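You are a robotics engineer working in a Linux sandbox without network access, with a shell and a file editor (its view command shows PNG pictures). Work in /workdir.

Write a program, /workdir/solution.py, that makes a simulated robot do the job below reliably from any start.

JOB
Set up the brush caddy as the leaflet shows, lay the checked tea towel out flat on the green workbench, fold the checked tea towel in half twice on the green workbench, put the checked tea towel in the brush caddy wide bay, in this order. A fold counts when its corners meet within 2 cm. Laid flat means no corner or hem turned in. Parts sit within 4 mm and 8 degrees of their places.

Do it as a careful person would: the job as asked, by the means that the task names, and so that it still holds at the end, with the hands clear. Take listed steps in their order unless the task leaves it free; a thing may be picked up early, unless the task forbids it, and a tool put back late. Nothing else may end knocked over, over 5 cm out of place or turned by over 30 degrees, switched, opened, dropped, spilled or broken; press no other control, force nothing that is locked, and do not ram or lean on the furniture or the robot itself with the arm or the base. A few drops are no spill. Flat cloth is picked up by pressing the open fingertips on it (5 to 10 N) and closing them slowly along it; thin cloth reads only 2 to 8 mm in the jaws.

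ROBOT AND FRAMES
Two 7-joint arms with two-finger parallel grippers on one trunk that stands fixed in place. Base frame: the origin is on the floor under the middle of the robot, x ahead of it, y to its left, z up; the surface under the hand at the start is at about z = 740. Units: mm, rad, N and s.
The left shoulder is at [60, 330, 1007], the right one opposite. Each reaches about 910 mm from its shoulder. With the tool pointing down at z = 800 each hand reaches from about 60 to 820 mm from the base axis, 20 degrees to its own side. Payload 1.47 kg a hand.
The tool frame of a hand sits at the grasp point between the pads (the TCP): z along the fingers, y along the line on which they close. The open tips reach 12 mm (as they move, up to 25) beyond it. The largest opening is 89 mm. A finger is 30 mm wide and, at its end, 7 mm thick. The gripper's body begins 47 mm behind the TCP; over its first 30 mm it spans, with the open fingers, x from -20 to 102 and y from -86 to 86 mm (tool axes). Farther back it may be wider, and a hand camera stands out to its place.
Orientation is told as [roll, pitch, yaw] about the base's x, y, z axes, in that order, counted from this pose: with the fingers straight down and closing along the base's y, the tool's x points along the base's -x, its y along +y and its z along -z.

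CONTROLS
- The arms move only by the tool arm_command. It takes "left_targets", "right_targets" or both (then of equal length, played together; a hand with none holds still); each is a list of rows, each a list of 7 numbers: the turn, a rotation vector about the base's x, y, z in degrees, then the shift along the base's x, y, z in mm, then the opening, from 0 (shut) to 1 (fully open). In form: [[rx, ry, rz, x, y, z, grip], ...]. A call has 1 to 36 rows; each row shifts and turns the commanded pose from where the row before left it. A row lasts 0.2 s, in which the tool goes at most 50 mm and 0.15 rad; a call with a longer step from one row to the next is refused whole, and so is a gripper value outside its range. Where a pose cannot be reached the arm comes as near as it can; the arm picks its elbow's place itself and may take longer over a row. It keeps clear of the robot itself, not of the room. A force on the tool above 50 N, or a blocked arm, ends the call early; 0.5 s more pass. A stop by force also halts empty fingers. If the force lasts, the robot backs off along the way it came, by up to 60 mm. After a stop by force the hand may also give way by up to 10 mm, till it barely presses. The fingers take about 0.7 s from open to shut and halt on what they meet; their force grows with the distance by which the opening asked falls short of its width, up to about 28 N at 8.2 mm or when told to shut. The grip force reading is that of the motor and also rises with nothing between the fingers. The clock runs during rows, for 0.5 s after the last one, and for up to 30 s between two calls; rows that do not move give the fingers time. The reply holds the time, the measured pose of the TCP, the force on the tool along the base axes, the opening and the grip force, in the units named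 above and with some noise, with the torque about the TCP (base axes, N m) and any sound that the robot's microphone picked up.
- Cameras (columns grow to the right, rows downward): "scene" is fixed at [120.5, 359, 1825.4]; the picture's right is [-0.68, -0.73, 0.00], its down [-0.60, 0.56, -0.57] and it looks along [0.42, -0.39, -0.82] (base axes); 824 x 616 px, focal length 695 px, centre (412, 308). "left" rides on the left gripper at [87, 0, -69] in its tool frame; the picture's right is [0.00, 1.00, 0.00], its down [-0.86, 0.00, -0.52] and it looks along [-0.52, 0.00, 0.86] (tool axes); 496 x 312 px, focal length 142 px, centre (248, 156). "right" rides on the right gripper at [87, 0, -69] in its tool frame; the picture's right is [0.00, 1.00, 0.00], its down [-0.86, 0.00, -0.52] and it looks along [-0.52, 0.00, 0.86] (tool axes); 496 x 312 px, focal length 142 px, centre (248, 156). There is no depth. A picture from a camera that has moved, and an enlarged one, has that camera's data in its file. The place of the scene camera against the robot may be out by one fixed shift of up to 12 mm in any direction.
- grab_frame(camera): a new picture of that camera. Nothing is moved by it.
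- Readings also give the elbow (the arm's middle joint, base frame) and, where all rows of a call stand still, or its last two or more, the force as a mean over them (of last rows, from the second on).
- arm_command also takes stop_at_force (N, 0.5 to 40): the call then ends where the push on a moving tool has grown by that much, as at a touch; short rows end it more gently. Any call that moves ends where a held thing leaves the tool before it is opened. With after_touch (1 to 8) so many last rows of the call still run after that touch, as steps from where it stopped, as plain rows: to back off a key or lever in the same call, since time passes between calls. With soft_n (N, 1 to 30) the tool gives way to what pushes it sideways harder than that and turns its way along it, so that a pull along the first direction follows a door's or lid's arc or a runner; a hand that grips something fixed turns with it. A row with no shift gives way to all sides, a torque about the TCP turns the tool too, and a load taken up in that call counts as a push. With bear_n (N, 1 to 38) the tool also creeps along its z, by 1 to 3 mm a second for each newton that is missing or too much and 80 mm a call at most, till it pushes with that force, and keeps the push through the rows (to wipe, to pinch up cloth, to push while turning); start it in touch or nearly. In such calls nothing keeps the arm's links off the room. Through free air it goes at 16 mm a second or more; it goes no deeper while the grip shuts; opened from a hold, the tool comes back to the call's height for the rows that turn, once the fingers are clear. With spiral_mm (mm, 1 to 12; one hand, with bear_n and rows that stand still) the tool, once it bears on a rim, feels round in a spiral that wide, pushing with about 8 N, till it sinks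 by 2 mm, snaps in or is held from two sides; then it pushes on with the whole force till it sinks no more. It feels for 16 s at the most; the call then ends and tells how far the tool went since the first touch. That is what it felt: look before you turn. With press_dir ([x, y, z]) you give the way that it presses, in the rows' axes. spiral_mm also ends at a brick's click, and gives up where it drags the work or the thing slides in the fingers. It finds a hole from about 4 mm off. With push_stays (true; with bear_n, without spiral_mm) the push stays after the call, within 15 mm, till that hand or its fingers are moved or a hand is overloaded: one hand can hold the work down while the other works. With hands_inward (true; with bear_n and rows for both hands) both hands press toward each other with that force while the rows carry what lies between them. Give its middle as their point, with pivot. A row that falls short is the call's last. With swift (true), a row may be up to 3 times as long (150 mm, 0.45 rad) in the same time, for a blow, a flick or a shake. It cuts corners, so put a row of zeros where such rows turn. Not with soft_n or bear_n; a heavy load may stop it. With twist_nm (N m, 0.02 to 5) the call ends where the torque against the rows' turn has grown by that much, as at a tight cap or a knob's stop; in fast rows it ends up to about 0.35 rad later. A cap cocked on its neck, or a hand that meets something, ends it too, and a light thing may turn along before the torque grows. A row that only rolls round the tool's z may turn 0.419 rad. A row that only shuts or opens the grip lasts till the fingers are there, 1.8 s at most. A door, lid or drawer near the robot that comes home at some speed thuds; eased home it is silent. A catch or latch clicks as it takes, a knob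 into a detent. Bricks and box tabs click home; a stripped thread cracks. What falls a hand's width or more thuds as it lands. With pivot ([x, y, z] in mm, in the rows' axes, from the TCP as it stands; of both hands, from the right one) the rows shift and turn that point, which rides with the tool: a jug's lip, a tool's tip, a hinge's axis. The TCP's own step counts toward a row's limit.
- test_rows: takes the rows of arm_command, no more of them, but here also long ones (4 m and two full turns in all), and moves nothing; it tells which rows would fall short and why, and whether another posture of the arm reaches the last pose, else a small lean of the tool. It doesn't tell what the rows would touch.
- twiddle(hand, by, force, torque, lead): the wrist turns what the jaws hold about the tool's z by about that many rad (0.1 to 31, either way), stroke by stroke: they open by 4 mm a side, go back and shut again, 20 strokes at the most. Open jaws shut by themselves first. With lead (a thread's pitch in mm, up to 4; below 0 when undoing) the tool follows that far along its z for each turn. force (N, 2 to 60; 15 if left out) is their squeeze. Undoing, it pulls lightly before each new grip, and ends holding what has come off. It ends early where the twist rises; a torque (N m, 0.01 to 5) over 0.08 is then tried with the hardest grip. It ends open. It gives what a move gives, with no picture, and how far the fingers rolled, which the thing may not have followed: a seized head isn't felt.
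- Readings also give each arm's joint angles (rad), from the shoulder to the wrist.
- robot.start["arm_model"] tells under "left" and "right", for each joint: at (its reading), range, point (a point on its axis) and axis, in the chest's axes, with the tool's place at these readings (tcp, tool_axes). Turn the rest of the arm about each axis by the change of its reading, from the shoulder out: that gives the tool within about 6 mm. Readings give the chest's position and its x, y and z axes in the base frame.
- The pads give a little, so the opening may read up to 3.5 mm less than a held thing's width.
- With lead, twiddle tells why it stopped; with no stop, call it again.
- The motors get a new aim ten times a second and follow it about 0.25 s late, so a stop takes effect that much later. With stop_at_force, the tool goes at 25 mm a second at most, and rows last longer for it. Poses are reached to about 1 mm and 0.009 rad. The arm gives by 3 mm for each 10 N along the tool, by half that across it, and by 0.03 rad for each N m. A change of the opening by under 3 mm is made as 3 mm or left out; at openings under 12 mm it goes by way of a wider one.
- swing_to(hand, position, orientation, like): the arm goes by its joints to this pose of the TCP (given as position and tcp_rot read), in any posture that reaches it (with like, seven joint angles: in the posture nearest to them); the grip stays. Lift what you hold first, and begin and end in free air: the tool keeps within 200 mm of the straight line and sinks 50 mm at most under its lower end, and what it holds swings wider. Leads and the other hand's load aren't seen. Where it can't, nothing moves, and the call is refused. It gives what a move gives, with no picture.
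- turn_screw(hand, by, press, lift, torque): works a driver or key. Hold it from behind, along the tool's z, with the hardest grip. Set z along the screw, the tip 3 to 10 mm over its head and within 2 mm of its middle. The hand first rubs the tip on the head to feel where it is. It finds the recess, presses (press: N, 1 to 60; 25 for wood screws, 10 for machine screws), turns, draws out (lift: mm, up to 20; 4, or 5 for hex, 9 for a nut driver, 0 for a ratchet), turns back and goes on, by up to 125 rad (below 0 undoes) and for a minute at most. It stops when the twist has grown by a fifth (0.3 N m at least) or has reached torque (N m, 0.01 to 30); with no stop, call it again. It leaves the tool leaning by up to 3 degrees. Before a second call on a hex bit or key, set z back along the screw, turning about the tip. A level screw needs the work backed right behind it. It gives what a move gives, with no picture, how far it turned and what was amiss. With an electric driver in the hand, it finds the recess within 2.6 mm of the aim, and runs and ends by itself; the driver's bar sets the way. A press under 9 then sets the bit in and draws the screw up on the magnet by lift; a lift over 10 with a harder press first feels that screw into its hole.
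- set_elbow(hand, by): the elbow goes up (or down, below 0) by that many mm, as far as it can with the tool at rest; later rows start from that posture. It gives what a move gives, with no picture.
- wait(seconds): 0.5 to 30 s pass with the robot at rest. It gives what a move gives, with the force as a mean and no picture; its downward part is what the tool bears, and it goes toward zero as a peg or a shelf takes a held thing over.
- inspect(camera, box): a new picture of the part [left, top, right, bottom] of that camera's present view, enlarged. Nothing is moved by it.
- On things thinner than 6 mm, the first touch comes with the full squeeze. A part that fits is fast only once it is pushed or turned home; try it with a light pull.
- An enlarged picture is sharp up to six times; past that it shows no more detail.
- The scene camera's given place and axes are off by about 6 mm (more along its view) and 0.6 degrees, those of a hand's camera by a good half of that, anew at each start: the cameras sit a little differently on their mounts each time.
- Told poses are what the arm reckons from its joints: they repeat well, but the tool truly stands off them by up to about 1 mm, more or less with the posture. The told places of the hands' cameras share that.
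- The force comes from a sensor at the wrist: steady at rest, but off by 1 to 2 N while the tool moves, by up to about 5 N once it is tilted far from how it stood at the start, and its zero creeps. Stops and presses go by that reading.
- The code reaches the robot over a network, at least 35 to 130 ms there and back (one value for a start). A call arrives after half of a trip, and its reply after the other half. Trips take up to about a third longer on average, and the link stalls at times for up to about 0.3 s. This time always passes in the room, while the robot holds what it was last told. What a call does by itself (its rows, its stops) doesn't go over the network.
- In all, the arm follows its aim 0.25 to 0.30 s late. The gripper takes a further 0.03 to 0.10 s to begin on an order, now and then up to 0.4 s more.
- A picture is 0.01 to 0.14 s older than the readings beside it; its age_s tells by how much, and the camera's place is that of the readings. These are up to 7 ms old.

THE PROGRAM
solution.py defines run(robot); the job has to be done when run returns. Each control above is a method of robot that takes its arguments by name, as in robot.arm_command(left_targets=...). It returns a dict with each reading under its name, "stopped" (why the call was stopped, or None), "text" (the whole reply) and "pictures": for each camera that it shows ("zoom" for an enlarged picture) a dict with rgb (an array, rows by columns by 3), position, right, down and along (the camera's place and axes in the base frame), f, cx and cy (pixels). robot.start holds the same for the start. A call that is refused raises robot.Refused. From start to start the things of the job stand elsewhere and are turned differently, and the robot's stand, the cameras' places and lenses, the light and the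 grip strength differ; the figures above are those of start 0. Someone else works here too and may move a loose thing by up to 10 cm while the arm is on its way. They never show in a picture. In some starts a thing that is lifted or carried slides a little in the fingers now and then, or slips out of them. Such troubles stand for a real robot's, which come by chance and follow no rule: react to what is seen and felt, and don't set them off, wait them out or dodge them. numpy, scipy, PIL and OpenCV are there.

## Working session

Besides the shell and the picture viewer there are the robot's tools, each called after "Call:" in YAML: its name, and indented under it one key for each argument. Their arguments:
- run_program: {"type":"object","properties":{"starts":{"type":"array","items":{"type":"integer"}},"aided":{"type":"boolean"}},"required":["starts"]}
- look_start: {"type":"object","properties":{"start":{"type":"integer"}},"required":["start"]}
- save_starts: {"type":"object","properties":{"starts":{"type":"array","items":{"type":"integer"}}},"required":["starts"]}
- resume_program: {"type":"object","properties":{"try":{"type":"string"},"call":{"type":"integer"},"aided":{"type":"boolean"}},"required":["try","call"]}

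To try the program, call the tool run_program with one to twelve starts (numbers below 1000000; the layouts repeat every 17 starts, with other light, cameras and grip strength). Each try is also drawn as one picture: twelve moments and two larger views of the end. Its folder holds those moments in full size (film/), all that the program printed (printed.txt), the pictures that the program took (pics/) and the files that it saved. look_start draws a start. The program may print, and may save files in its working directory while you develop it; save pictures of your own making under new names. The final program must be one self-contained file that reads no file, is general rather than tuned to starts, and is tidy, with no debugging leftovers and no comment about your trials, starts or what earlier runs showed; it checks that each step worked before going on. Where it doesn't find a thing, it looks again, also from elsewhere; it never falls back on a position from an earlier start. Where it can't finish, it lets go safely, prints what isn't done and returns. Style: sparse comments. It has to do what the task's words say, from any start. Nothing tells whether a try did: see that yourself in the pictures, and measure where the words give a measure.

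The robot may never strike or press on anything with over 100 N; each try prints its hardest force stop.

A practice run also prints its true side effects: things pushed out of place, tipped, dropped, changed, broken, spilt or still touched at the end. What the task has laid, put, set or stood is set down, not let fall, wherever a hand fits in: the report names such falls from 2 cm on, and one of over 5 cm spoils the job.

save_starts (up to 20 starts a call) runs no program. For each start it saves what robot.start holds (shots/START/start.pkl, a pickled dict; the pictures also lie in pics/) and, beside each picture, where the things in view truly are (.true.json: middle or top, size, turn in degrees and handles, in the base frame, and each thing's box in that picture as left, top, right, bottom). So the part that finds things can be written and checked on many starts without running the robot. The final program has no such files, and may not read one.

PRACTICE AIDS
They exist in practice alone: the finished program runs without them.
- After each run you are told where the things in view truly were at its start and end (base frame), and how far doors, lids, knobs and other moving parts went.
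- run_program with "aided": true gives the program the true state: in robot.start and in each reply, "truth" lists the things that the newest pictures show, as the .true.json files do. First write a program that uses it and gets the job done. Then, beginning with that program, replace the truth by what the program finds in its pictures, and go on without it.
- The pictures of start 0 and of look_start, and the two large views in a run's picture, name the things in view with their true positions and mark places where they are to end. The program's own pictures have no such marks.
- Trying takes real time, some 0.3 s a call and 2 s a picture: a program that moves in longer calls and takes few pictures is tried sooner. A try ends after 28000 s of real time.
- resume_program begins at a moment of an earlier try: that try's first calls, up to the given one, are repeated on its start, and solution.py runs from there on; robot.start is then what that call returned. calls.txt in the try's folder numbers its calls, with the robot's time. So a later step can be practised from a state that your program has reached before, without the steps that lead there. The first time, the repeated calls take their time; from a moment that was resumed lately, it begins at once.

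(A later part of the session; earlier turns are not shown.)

```bash
cd /workdir; cat src/70_towel.py
```

```text
# ---------------------------------------------------------------- handling the towel

SIZE = 300.0
WIDTH, LENGTH = 300.0, 312.0
LOW = BENCH + 26
DOWN = [0, 0, -1]


class Towel:
    """Works in the free part of the bench, between the caddy and the right wall."""

    def __init__(self, scene):
        self.scene, self.rig, self.left, self.right = scene, scene.rig, scene.rig.left, scene.rig.right
        self.wall, self.back = scene.left_edge - 1190, scene.front + 400
        if scene.leaflet:
            edge = scene.leaflet.point(grid(0, np.linspace(-210, 210, 22), 0))
            self.back = np.min(edge[(edge[:, 1] < Room.SIDE) & (edge[:, 1] > -620), 0], initial=scene.front + 600)
        self.home = np.array([max(scene.front + 25, np.clip(self.back - 360, 262, 285)), Room.SIDE - 55])
        log("SITE", self.home, self.back)  # DEV

    def look(self, xy=None, height=450, yaw=180):
        hand, scene = self.right, self.scene
        centre = self.home + [150, -220] if xy is None else xy
        self.rise(hand, 150)
        hand.grip = FULL_OPENING
        hand.travel(*eye_at(at(centre, BENCH + height), tool(yaw, -13)))
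        plan = Plan(panorama(hand), (scene.front - 10, self.wall + 15), (self.home[0] + 440, Room.SIDE + 10), BENCH + 2)
        cloth = Cloth(plan, (plan.xy[..., 0] > scene.front + 2) & ~np.any([t.covers(plan.xy, 3) for t in scene.furniture()], 0))
        note_cloth(cloth)  # DEV
        if not cloth.found:
            raise Failed("the towel is not to be seen")
        return cloth

    def rise(self, hand, height):
        if hand.p[2] < BENCH + height - 5:
            hand.move(hand.leaning(at(hand.p, BENCH + height), hand.R, hand.p))

    def stance(self, hand, places, yaws, opening):
        """An orientation with the fingertips level with each other, in which the hand can work at the places."""
        blocks, points = self.scene.obstacles(), gripper(opening)
        for pitch in sorted(range(-45, 46, 3), key=abs):
            for yaw in yaws:
                R = tool(hand.allows(places[0], yaw), pitch)
                if all(clearance(at(xy, LOW) + points @ R.T, blocks) > 5 and hand.reaches(at(xy, LOW - 8), R)
                       and hand.reaches(at(xy, LOW + 40), R) for xy in places):
                    return R
        raise Failed("the towel is out of reach")

    def hover(self, hand, xy, R, opening):
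        self.rise(hand, 125)
        hand.grip = opening
        above = hand.leaning(at(xy, LOW + 100), R, at(xy, LOW + 100))
        carry(hand, above, self.scene.obstacles())
        if hand is self.right and not -0.1 < hand.q[2] < 0.8:
            hand.swing(*above, 0.4)

    def touch(self, hand, xy, R, height=12):
        if hand.move((at(xy, LOW + height), R)) or norm(hand.p[:2] - xy) > 8:
            raise Failed("the hand did not get to the towel")
        hand.shift([0, 0, -height - 22], stop_at_force=2.5)

    def pinch(self, hand, xy, yaw, inward, opening=36, force=5, height=12):
        """Gathers a ridge between the fingertips; a narrow, light pinch takes the top layer alone."""
        R = self.stance(hand, [xy, xy + 15 * inward], [yaw], opening)
        self.hover(hand, xy, R, opening)
        xy = xy + inward * min(np.degrees(norm(split_pose(R)[0])), 7)
        for n in range(3):
            hand.grip = min(opening + 10 * n, FULL_OPENING)
            self.touch(hand, xy + 4 * n * inward, R, height)
            hand.play([hand.row()] * 2 + hand.grip_rows(0, int(hand.grip / 7.2)) + [hand.row()], bear_n=force + 1.5 * n, press_dir=DOWN)
            log("PINCH", hand.side, xy, split_pose(R)[1], np.degrees(norm(split_pose(R)[0])), hand.opening, hand.read("grip_force"), hand.p[2])  # DEV
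            hand.shift(12 * UP)
            if hand.opening > 1.4:
                return
            hand.set_grip(min(opening + 10 * n + 10, FULL_OPENING))
        raise Failed("the fingers missed the towel")

    def pinch_corner(self, hand, tip, inward, height=12):
        self.pinch(hand, tip + 24 * inward, heading(-inward), inward, height=height)

    def release(self, *hands, smooth=False, opening=36):
        """Sets the pinches down; the opening fingers may smooth them out."""
        for hand in hands if smooth else ():
            hand.shift([0, 0, LOW - 8 - hand.p[2]], speed=20, stop_at_force=2.5)
            hand.play([hand.row()] + hand.grip_rows(opening, 4) + [hand.row()], bear_n=3, press_dir=DOWN)
        self.rig.play({h: h.grip_rows(opening, 1 if smooth else 3) + h.rows(h.p + 20 * UP, h.pose(h.p + 100 * UP, h.yaw))
                       for h in hands})

    def park_left(self):
        hand = self.left
        if hand.p[1] < 0:
            hand.move(hand.pose(at(hand.p, max(hand.p[2], BENCH + 250)), hand.yaw))
            hand.travel(*hand.pose([400, 40, BENCH + 320], 110))

    def shake(self, hands, times=3, by=110):
        self.rig.play({h: [h.row([0, 0, by]), h.row([0, 0, -by])] * times + [h.row()] * 3 for h in hands}, swift=True)

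    def check_hold(self, *hands):
        if any(hand.opening < 0.5 for hand in hands):
            raise Failed("the towel slipped out")

    def pair(self, span, ahead, height, yaw):
        """Places for both hands, ahead of the towel's near hem."""
        x, y = self.home + [ahead, -18]
        return (at((x, y), BENCH + height), 180 - yaw), (at((x, y - span), BENCH + height), 180 + yaw)

    def lift(self, stop):
        left, right = self.left, self.right
        apart = unit(at(right.p - left.p, 0))
        if not self.rig.together([(h.p + 110 * UP + s * 8 * apart, h.yaw) for h, s in ((left, 1), (right, -1))], stop):
            raise Failed("the hands did not get to their places")
        self.check_hold(left, right)

    def stretch(self):
        """Draws what both hands hold taut along y; returns the span."""
        left, right = self.left, self.right
        self.rig.play({left: left.rows(left.pose(left.p, left.yaw, 125)),
                       right: right.rows((right.p, right.pose(right.p - [0, 70, 0], right.yaw, 125)[1]))})
        if not right.shift([0, -100, 0], speed=20, stop_at_force=3):
            raise Failed("the towel slipped out")
        right.shift([0, 8, 0])
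        log("SPAN", norm(left.p - right.p))  # DEV
        return norm(left.p - right.p)

    def lay_kite(self, corner):
        """Hangs the towel from one corner and lays it out with that corner where the left hand can take it."""
        hand = self.right
        self.pinch_corner(hand, corner.tip, corner.inward, 35)
        way, end = direction(100), self.home + [75, -25]
        hand.move(at(hand.p, BENCH + 200), hand.pose(at(end - 330 * way, BENCH + 440), 105, 125))
        self.check_hold(hand)
        self.shake([hand])
        hand.move(hand.pose(at(end - 420 * way, BENCH + 430), 105), hand.pose(at(end - 370 * way, BENCH + 385), 105),
                  hand.pose(at(end - 30 * way, LOW + 25), 105), hand.pose(at(end, LOW + 4), 105), speed=40)
        self.release(hand, smooth=True)

    def lay_triangle(self, cloth):
        """Hangs the kite from its head and its tail, and lays it down with its side corners toward the robot."""
        head, inward = cloth.point(direction(100))
        tail, back = cloth.point(unit(cloth.farthest_from(head) - head))
        log("KITE", head, tail, norm(tail - head))  # DEV
        self.pinch_corner(self.right, tail, back)
        self.pinch(self.left, head + 24 * inward, float(np.clip(heading(-inward) % 360, 85, 120)), inward)
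        span = 365
        self.lift(self.pair(span, 90, 300, 90))
        self.rig.play({hand: hand.rows(hand.pose(hand.p, hand.yaw, 125)) for hand in (self.left, self.right)})
        self.shake([self.left, self.right])
        note_air(self)  # DEV
        self.rig.together(self.pair(span, 20, 270, 90), self.pair(span, 225, 65, 90), self.pair(span, 250, 36, 90))
        self.release(self.right)

    def take_side_corner(self):
        a = self.left.p[:2]
        cloth = self.look(a + [-90, -250], 330, 215)
        tip, inward = cloth.point(unit(perp(cloth.farthest_from(a) - a)) * -1)
        if not 200 < norm(tip - a) < 320:
            raise Failed("no corner came free")
        self.pinch_corner(self.right, tip, inward)

    def take_corners(self, left, right):
        self.pinch_corner(self.right, right.tip, right.inward)
        self.pinch_corner(self.left, left.tip, left.inward)

    def take_far_corners(self, left, right):
        """Pinches them along the far hem, which lets the left hand lean out."""
        across = unit(right.tip - left.tip)
        for hand, corner, way in ((self.right, right, across), (self.left, left, -across)):
            self.pinch(hand, corner.tip + 22 * corner.inward - 11 * perp(across), heading(way), -way, 40)

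    def stroke(self, hand, corner, tip, inward):
        """Where a hand begins and ends when it drags a corner to a new tip and direction."""
        start, end = corner.tip + 34 * corner.inward, tip + 34 * inward
        yaws = sorted((heading(corner.inward) + side for side in (-90, 90)), key=lambda yaw: abs(wrap(yaw - hand.bearing(start) + 180)))
        R = self.stance(hand, [start, end, end - 24 * inward], yaws, 48)
        goal = turn(UP, np.clip(wrap(heading(inward) - heading(corner.inward)), -40, 40)) @ R
        return start, R, end, goal if hand.reaches(at(end - 24 * inward, LOW), goal) else R, inward

    def smooth(self, strokes):
        """Drags corners to their places and strokes them out: one finger holds the cloth while the other opens."""
        for hand, (start, R, *_) in strokes.items():
            self.hover(hand, start, R, 0)
            self.touch(hand, start, R, 25)
        n = max(len(hand.path((at(end, hand.p[2]), R), speed=10, spin=5)) for hand, (_, _, end, R, _) in strokes.items())
        rows = {}
        for hand, (_, _, end, R, inward) in strokes.items():
            rows[hand] = [hand.row()] + [hand.row(at(end - hand.p[:2], 0) / n, np.degrees(rotvec(R @ hand.R.T)) / n)] * n
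            outward = -at(unit(R[:2, 1]), 0) * np.sign(R[:2, 1] @ inward)
            for hand.grip in np.linspace(0, 48, 7)[1:]:
                rows[hand].append(hand.row(4 * outward))
            rows[hand] += [hand.row()] * 2
        self.rig.play(rows, bear_n=4, press_dir=DOWN)
        self.rig.play({h: h.rows(h.p + 25 * UP, h.pose(h.p + 100 * UP, h.yaw)) for h in strokes})
        self.park_left()

    def smooth_hem(self, cloth, far):
        """Draws the far or the near hem out to the towel's full size."""
        corners, (ahead, aside) = cloth.four(), cloth.axes
        ends, others, out = (corners[::3], corners[1:3], ahead) if far else (corners[1:3], corners[::3], -ahead)
        depth = max(np.mean([c.tip @ out for c in others]) + LENGTH, *(c.tip @ out for c in ends)) + 4
        middle, jobs = np.mean([c.tip @ aside for c in corners]), []
        for corner, side in zip(ends, (aside, -aside)):
            goal = depth * out + max(middle * (side @ aside) + WIDTH / 2 + 7, corner.tip @ side) * side
            goal[0] = np.clip(goal[0], min(corner.tip[0], max(self.scene.front + 10, 240)),
                              max(corner.tip[0], min(self.back - 35, self.home[0] + 325)))
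            jobs.append((corner, goal, -unit(side + out)))
            log("SMOOTH", far, corner.tip, goal, corner.score)  # DEV
        try:
            strokes = [{self.right: self.stroke(self.right, *jobs[1]), self.left: self.stroke(self.left, *jobs[0])}]
        except Failed:
            strokes = [{self.right: self.stroke(self.right, *job)} for job in jobs]
        for stroke in strokes:
            self.smooth(stroke)

    def flap(self, corner):
        """Lifts a corner that is turned under, so that it falls open, and lays it back."""
        hand, inward = self.right, corner.inward
        xy = corner.tip + 34 * inward
        R = self.stance(hand, [xy, xy - 30 * inward], [heading(inward) + 90, heading(inward) - 90], 36)
        self.pinch(hand, xy, split_pose(R)[1], inward)
        hand.move(at(xy + 20 * inward, LOW + 70), at(xy - 25 * inward, LOW + 85), speed=25)
        self.shake([hand], 2, 25)
        hand.move(at(xy - 15 * inward, LOW + 55), at(xy + 35 * inward, LOW + 4), speed=20)
        self.release(hand, smooth=True)

    def hang(self, yaw=65):
        self.lift(self.pair(225, 120, 345, yaw))
        span = self.stretch()
        self.shake([self.left, self.right])
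        self.check_hold(self.left, self.right)
        note_air(self)  # DEV
        return span

    def lay_toward(self, span, yaws=(65, 55, 50)):
        """Lays the hanging towel out with the held hem near the robot."""
        room = min(self.left.farthest(self.home[1] - 18, BENCH + 320, 180 - yaws[0]), self.back - 25, self.home[0] + 340) - self.home[0]
        log("ROOM", room)  # DEV
        self.rig.together(self.pair(span, room, 325, yaws[0]), self.pair(span, 50, 50, yaws[1]), self.pair(span, 16, 32, yaws[2]))
        self.release(self.right, self.left, smooth=True)
        self.park_left()

    def lay_away(self, span):
        """Lays it out with the free hem near the robot."""
        start = max(self.scene.front + 15 - self.home[0], -35)
        end = min(self.left.farthest(self.home[1] - 18, BENCH + 30, 90), self.back - 50, self.home[0] + start + 315) - self.home[0]
        log("ROOM", start, end)  # DEV
        self.rig.together(self.pair(span, start, 315, 90), self.pair(span, end - 34, max(345 + start - end, 50), 90), self.pair(span, end, 32, 90))
        self.release(self.right, self.left, smooth=True)
        self.park_left()

    def fold_across(self, corners):
        """Lifts the towel by the middles of its side hems and lays both halves down together."""
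        left, right = (corners[0] + corners[1]) / 2, (corners[2] + corners[3]) / 2
        across = unit(right - left)
        self.pinch(self.right, right - 17 * across, heading(across), -across, 42, 6)
        self.pinch(self.left, left + 17 * across, heading(-across), across, 42, 6)
        self.lift(self.pair(norm(right - left) - 60, 190, 205, 90))
        span = self.stretch()
        note_air(self)  # DEV
        if TRUTH.get("shake"): self.shake([self.left, self.right], 3, 60); note_air(self)  # DEV
        self.rig.together(self.pair(span, 215, 185, 90), self.pair(span, 65, 45, 90), self.pair(span, 45, 30, 90), speed=30)
        self.release(self.right, self.left)
        self.park_left()

    def fold_along(self, cloth):
        """Lifts the strip by its middle and lays both halves down together."""
        hand = self.right
        centre, along, _, _ = cloth.box()
        self.pinch(hand, centre - 10 * along, heading(perp(along)), np.zeros(2), FULL_OPENING, 10, 20)
        end, R = self.home + [130, -195], tool(180)
        hand.move(at(hand.p, BENCH + 225), (at(end - [0, 250], BENCH + 225), R), speed=25)
        self.check_hold(hand)
        note_air(self)  # DEV
        hand.move(*[at(end - [0, back], BENCH + TIP + height) for back, height in ((250, 190), (230, 145), (120, 100), (30, 40), (0, 12))],
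                  (at(end, BENCH + 8) - TIP * tool(180, 0, -15)[:, 2], tool(180, 0, -15)), speed=20)
        hand.set_grip(24, 3)
        hand.move(hand.p - 25 * hand.R[:, 2], hand.p + 100 * UP, speed=25)

    def scoop(self, hand, edge, inward, depth=70):
        """Gathers all layers from an edge: the outer finger sweeps in while the inner one stands on the cloth."""
        opening = depth + 6
        xy = edge + inward * (opening / 2 - 6)
        R = turn(at(perp(inward), 0), -3) @ tool(heading(inward) - 90 + 180 * self.flipped())
        self.hover(hand, xy, R, opening)
        self.touch(hand, xy, R, 20)
        rows = [hand.row()] * 2
        for hand.grip in np.linspace(opening, 14, 13)[1:]:
            rows.append(hand.row(at(inward, 0) * (opening - 14) / 24))
        hand.play(rows + hand.grip_rows(0) + [hand.row()] * 2, bear_n=12, press_dir=DOWN)
        log("SCOOP", hand.opening, hand.p)  # DEV

    def flipped(self):
        return direction(self.scene.caddy.yaw)[1] > 0

    def stow(self, cloth):
        """Carries the folded towel by its near edge and lays it in the wide bay."""
        hand, caddy = self.right, self.scene.caddy
        corners = cloth.quad()
        inward = unit(perp(corners[2] - corners[1]))
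        self.scoop(hand, (corners[1] + corners[2]) / 2, inward)
        bay, away = caddy.point([Caddy.BAY, 0, 0])[:2], direction(caddy.yaw + 90 + 180 * self.flipped())
        R, floor = tool(caddy.yaw), BENCH + Caddy.FLOOR + TIP
        hand.move(at(hand.p, BENCH + 200), hand.leaning(at(hand.p, BENCH + 330), hand.R, hand.p), speed=25)
        self.check_hold(hand)
        hand.move(hand.leaning(at(bay + 60 * away, BENCH + 330), R, at(bay, BENCH + 330)), (at(bay + 72 * away, floor + 150), R), speed=20)
        self.rig.wait(1.5)
        self.check_hold(hand)
        note_air(self)  # DEV
        hand.move(at(bay + 72 * away, floor + 125), at(bay + 55 * away, floor + 90), at(bay - 8 * away, floor + 26), at(bay - 18 * away, floor + 14), speed=15)
        hand.shift([0, 0, -25], stop_at_force=2.5)
        rows = [hand.row()]
        for hand.grip in np.linspace(14, 60, 7)[1:]:
            rows.append(hand.row(at(-away, 0) * 3.8))
        hand.play(rows + [hand.row()], bear_n=4, press_dir=DOWN)
        hand.move(hand.p + 30 * UP, hand.p + 220 * UP, speed=30)

    def let_go(self):
        holding = [hand for hand in (self.right, self.left) if hand.grip == 0 and hand.opening > 0.5]
        for hand in (self.right, self.left):
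            if hand not in holding:
                hand.set_grip(36)
                self.rise(hand, 150)
        if holding == [self.right]:
            self.park_left()
        if len(holding) == 2:
            self.rig.together(*[[(at(hand.p, z), hand.yaw) for hand in (self.left, self.right)] for z in (LOW + 15,)])
        elif holding:
            hand = holding[0]
            hand.move(hand.pose(at(self.home + [70, -90], max(hand.p[2], LOW + 60)), hand.yaw), hand.pose(at(self.home + [70, -90], LOW + 25), hand.yaw))
        if holding:
            self.release(*holding)
        self.park_left()
```

```bash
cd /workdir; cat src/60_towel_seen.py; cat exp/g0.py exp/g3.py
```

```text
# ---------------------------------------------------------------- seeing the towel

class Plan:
    """Pictures laid out on a level plane at 1 mm a pixel; rows run along -x and columns along -y."""

    def __init__(self, views, low, high, z):
        self.origin = np.array(high, float)
        rows, cols = np.ceil(self.origin - low).astype(int)
        self.xy = self.origin - np.stack(np.mgrid[:rows, :cols], -1)
        points = np.concatenate([self.xy, np.full((rows, cols, 1), z)], -1)
        total, weight = np.zeros((rows, cols, 3), np.float32), np.zeros((rows, cols), np.float32)
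        for view in views:
            uv = view.project(points).astype(np.float32)
            border = np.minimum(uv, np.float32([view.width - 1, view.height - 1]) - uv).min(-1)
            w = np.clip(border / 10, 0, 1)
            total += w[..., None] * cv2.remap(view.rgb, uv[..., 0], uv[..., 1], cv2.INTER_LINEAR)
            weight += w
        self.seen = weight > 0.05
        self.rgb = total / np.maximum(weight, 1e-3)[..., None]

    def sample(self, image, xy):
        index = self.origin - np.asarray(xy, float)
        return ndimage.map_coordinates(image, [index[..., 0], index[..., 1]], order=1, mode="nearest")


def disc(radius):
    return cv2.getStructuringElement(cv2.MORPH_ELLIPSE, (2 * radius + 1,) * 2)


def fit_line(points):
    centre = points.mean(0)
    _, s, vt = np.linalg.svd(points - centre, full_matrices=False)
    along = vt[0] * np.sign(vt[0] @ (points[-1] - points[0]))
    return centre, along, s[1] / np.sqrt(len(points))


def crossing(p, u, q, v):
    return p + u * np.linalg.solve(np.array([u, -v]).T, q - p)[0]


class Corner:
    def __init__(self, tip, hems, score):
        self.tip, self.hems, self.score = tip, hems, score
        self.inward = unit(hems[0] + hems[1])


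class Cloth:
    """The towel as seen from above: its outline and the corners that lie free."""

    def __init__(self, plan, allowed):
        self.plan = plan
        green, self.blue = chroma(cv2.GaussianBlur(plan.rgb, (0, 0), 0.8))
        allowed = allowed & plan.seen
        bench = allowed & (green > 0.6 * np.percentile(green[allowed], 70))
        level, cast = np.median(green[bench]), np.median(self.blue[bench])
        self.grey = np.log(cv2.GaussianBlur(plan.rgb[..., 0], (0, 0), 0.8) + 6)
        checks = self.blue - ndimage.median_filter(self.blue[::4, ::4], 9).repeat(4, 0).repeat(4, 1)[
            :green.shape[0], :green.shape[1]] > 0.22
        mask = allowed & (green < 0.42 * level) & (self.blue > cast - 0.75)
        mask = cv2.morphologyEx(np.uint8(mask), cv2.MORPH_OPEN, disc(2))
        labels, n = ndimage.label(cv2.morphologyEx(mask, cv2.MORPH_CLOSE, disc(2)))
        votes = np.bincount(labels[checks & (ndimage.binary_erosion(mask, iterations=3))], minlength=n + 1)
        votes[0] = 0
        self.found = votes.max() > 150
        if not self.found:
            return
        self.mask = ndimage.binary_fill_holes(labels == votes.argmax())
        self.area = float(self.mask.sum())
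        self.centre = plan.xy[self.mask].mean(0)
        self.outline = self.trace()
        self.corners = self.find_corners()

    def trace(self):
        """The outline, anticlockwise, a point each millimetre."""
        contour = max(cv2.findContours(np.uint8(self.mask), cv2.RETR_EXTERNAL, cv2.CHAIN_APPROX_NONE)[0], key=len)
        points = ndimage.gaussian_filter1d(self.plan.origin - contour[:, 0, ::-1], 1.5, axis=0, mode="wrap")
        if cv2.contourArea(np.float32(points), True) < 0:
            points = points[::-1]
        points = np.vstack([points, points[:1]])
        run = np.r_[0, np.cumsum(np.linalg.norm(np.diff(points, axis=0), axis=1))]
        steps = np.arange(0, run[-1], 1.0)
        return np.stack([np.interp(steps, run, points[:, 0]), np.interp(steps, run, points[:, 1])], 1)

    def weave(self, tip, hems, size=30):
        """How well the checks near a corner run along its two hems, from -1 to 1."""
        a, b = np.mgrid[3:size + 3, 3:size + 3]
        patch = self.plan.sample(self.grey, tip + a[..., None] * hems[0] + b[..., None] * hems[1])
        slope = np.gradient(patch, axis=0) + 1j * np.gradient(patch, axis=1)
        return float(np.real(slope ** 4 / (np.abs(slope) ** 2 + 1e-9)).sum() / (np.abs(slope) ** 2).sum())

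    def find_corners(self):
        line, n = self.outline, len(self.outline)
        before, after = line - np.roll(line, 12, 0), np.roll(line, -12, 0) - line
        bend = np.degrees(np.arctan2(before[:, 0] * after[:, 1] - before[:, 1] * after[:, 0], (before * after).sum(1)))
        corners = []
        for i in np.flatnonzero((bend > 50) & (bend == ndimage.maximum_filter1d(bend, 25, mode="wrap"))):
            (p, u, e0), (q, v, e1) = (fit_line(line[(i + s * np.arange(4, 30)) % n]) for s in (1, -1))
            angle = np.degrees(np.arccos(u @ v))
            if not 45 < angle < 130:
                continue
            tip = crossing(p, u, q, v)
            score = self.weave(tip, (u, v)) - abs(angle - 90) / 70 - 0.2 * (e0 + e1) - max(0, norm(tip - line[i]) - 3) / 12
            corners.append(Corner(tip if norm(tip - line[i]) < 6 else line[i], (u, v), score))
        return sorted(corners, key=lambda c: -c.score)

    def corner_near(self, xy, within):
        near = [c for c in self.corners if norm(c.tip - xy) < within]
        return max(near, key=lambda c: c.score - norm(c.tip - xy) / (2 * within)) if near else None

    def point(self, way):
        """The tip that lies farthest that way, and the direction from it into the cloth."""
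        tip = self.outline[np.argmax(self.outline @ way)]
        corner = self.corner_near(tip, 12)
        if corner and corner.score > -0.4:
            return corner.tip, corner.inward
        return tip, unit(self.plan.xy[self.mask & (np.linalg.norm(self.plan.xy - tip, axis=-1) < 45)].mean(0) - tip)

    def box(self):
        """The middle, the long direction (to the left), the length and the width of the rectangle round it."""
        centre, size, angle = cv2.minAreaRect(np.float32(self.outline))
        along = direction(angle + 90 * (size[1] > size[0]))
        return np.array(centre), along * np.sign(along[1]), max(size), min(size)

    def quad(self):
        """The four lines that fit the outline, as their crossings: far left, near left, near right, far right."""
        n = len(self.outline)
        ends = [np.argmax(self.outline @ direction(heading(self.box()[1]) % 90 // 45 * -90 + heading(self.box()[1]) % 90 + a))
                for a in (45, 135, 225, 315)]
        sides = []
        for a, b in zip(ends, np.roll(ends, -1)):
            length = max((b - a) % n, 10)
            sides.append(fit_line(self.outline[(a + np.arange(length // 10, length - length // 10)) % n])[:2])
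        return np.array([crossing(*sides[k - 1], *sides[k]) if abs(sides[k - 1][1] @ sides[k][1]) < 0.9 else self.outline[ends[k]]
                         for k in range(4)])

    @property
    def axes(self):
        """The directions of the weave: the one that is nearest to ahead, and the one to its left."""
        slope = (np.gradient(self.grey, axis=0) + 1j * np.gradient(self.grey, axis=1))[ndimage.binary_erosion(self.mask, iterations=4)]
        ahead = direction(np.degrees(np.angle((slope ** 4 / (np.abs(slope) ** 2 + 1e-9)).sum())) / 4)
        return ahead, perp(ahead)

    def four(self):
        """The likeliest corners of a towel that lies open: far left, near left, near right, far right."""
        corners = []
        for angle in heading(self.axes[0]) + np.array([45, 135, 225, 315]):
            way = direction(angle)
            tip, inward = self.point(way)
            near = [c for c in self.corners if c.score > -0.5 and (tip - c.tip) @ way < 35 and c.inward @ way < -0.5
                    and unit(c.tip - self.centre) @ way > 0.9]
            corners.append(near[0] if near else Corner(tip, [inward] * 2, -1.0))
        return corners

    def gap(self, xy):
        return float(np.linalg.norm(self.outline - xy, axis=1).min())

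    def farthest_from(self, xy):
        return self.outline[np.argmax(np.linalg.norm(self.outline - xy, axis=1))]



def guard(fn):
    def run(robot):
        try: fn(robot)
        except Exception as e:
            import traceback
            print("FAILED",repr(e)); log("FAILED",repr(e)); log(traceback.format_exc())
    return run
def begin(robot):
    if robot.start['clock']>1: rig,S,R=load_state(robot)
    else:
        rig=Rig(robot); S=Scene(rig); A=Assembly(S); R=Room(S)
        print("LEFT", A.run())
        R.make(); save_state(S,R)
    return rig,S,R,Towel(S)
def mark(rig,name):
    log("MARK",name,rig.reply['clock']); TRUTH['label']=name
def opened(): return TRUTH['checked tea towel']['lies_open']
def spread(T,until):
    last=None; rig=T.rig; ops=[]
    while rig.reply['clock']<until:
      try:
        cl=T.look(); share=cl.area/WIDTH/LENGTH
        if share>0.6:
            F=cl.four(); sc=[c.score for c in F]
            log("FOUR",share,np.array(sc),[int(norm(a.tip-b.tip)) for a,b in zip(F,F[1:]+F[:1])])
            if share>=0.965 and min(sc)>-0.05 or share>0.94 and min(sc)>-0.2 and len(ops)>=3: return cl
            bad=[c for c in F if c.score<-0.35]
            if len(ops)<2:
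                far=len(ops)==0; ops.append('s'); mark(rig,'sfar' if far else 'snear'); T.smooth_hem(cl,far); continue
            if len(ops)<5 and not bad:
                far=len(ops)%2==0; ops.append('s'); mark(rig,'sfar' if far else 'snear'); T.smooth_hem(cl,far); continue
            if len(bad)==1 and 'f' not in ops and which()%2:
                ops+=['f']; mark(rig,'flap'); T.flap(bad[0]); continue
            if ops[-1]=='f' and len(ops)<5:
                ops.append('s'); k=int(np.argmin(sc)); mark(rig,'sfar' if k in (0,3) else 'snear'); T.smooth_hem(cl,k in (0,3)); continue
            near,far=min(sc[1],sc[2])-(norm(F[1].tip-F[2].tip)<270),min(sc[0],sc[3])-(norm(F[0].tip-F[3].tip)<270)
            ops=[]; last='hang'
            if near>-0.35 and near>far-0.3:
                mark(rig,'toward'); T.take_corners(F[1],F[2]); T.lay_toward(T.hang()); continue
            if far>-0.35:
                mark(rig,'away'); T.take_far_corners(F[0],F[3]); T.lay_away(T.hang(90)); continue
        ops=[]
        head=cl.point(direction(100))[0]; tail=cl.farthest_from(head)
        if last=='kite' and norm(head-tail)>372:
            last='tri'; mark(rig,'tri'); T.lay_triangle(cl); T.take_side_corner(); mark(rig,'first'); T.lay_toward(T.hang())
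            continue
        if last=='kite': c=Corner(cl.point(unit(tail-head))[0],[cl.point(unit(tail-head))[1]]*2,0)
        else:
            good=[c for c in cl.corners if c.score>-0.4] or cl.corners[:1]
            c=min(good,key=lambda c:c.tip[1])
        last='kite'; mark(rig,'kite'); T.lay_kite(c)
      except Failed as e:
        log("TROUBLE",e); last=None; T.let_go()
def close(T,xy,h=230):
    hand=T.right; hand.travel(*eye_at(at(xy,BENCH+h),tool(180,-13))); TRUTH['tag']='close'
    zoom(hand,at(xy,BENCH)+grid([-90,90],[-100,100],0),5); TRUTH['tag']=''; true_towel()
@guard
def run(robot):
    rig,S,R,T=begin(robot)
    until=rig.reply['clock']+420
    cl=spread(T,until)
    if cl is None: return
    mark(rig,'fold1'); T.fold_across(np.array([c.tip for c in cl.four()])); cl=T.look()
    c=cl.box()[0]; close(T,c+[0,80]); close(T,c-[0,80])
    mark(rig,'fold2'); T.fold_along(cl); cl=T.look(); close(T,cl.centre)
    mark(rig,'restore'); R.restore(); T.park_left(); cl=T.look()
    mark(rig,'stow'); T.stow(cl); close(T,S.caddy.point([Caddy.BAY,0,0])[:2],330)
```

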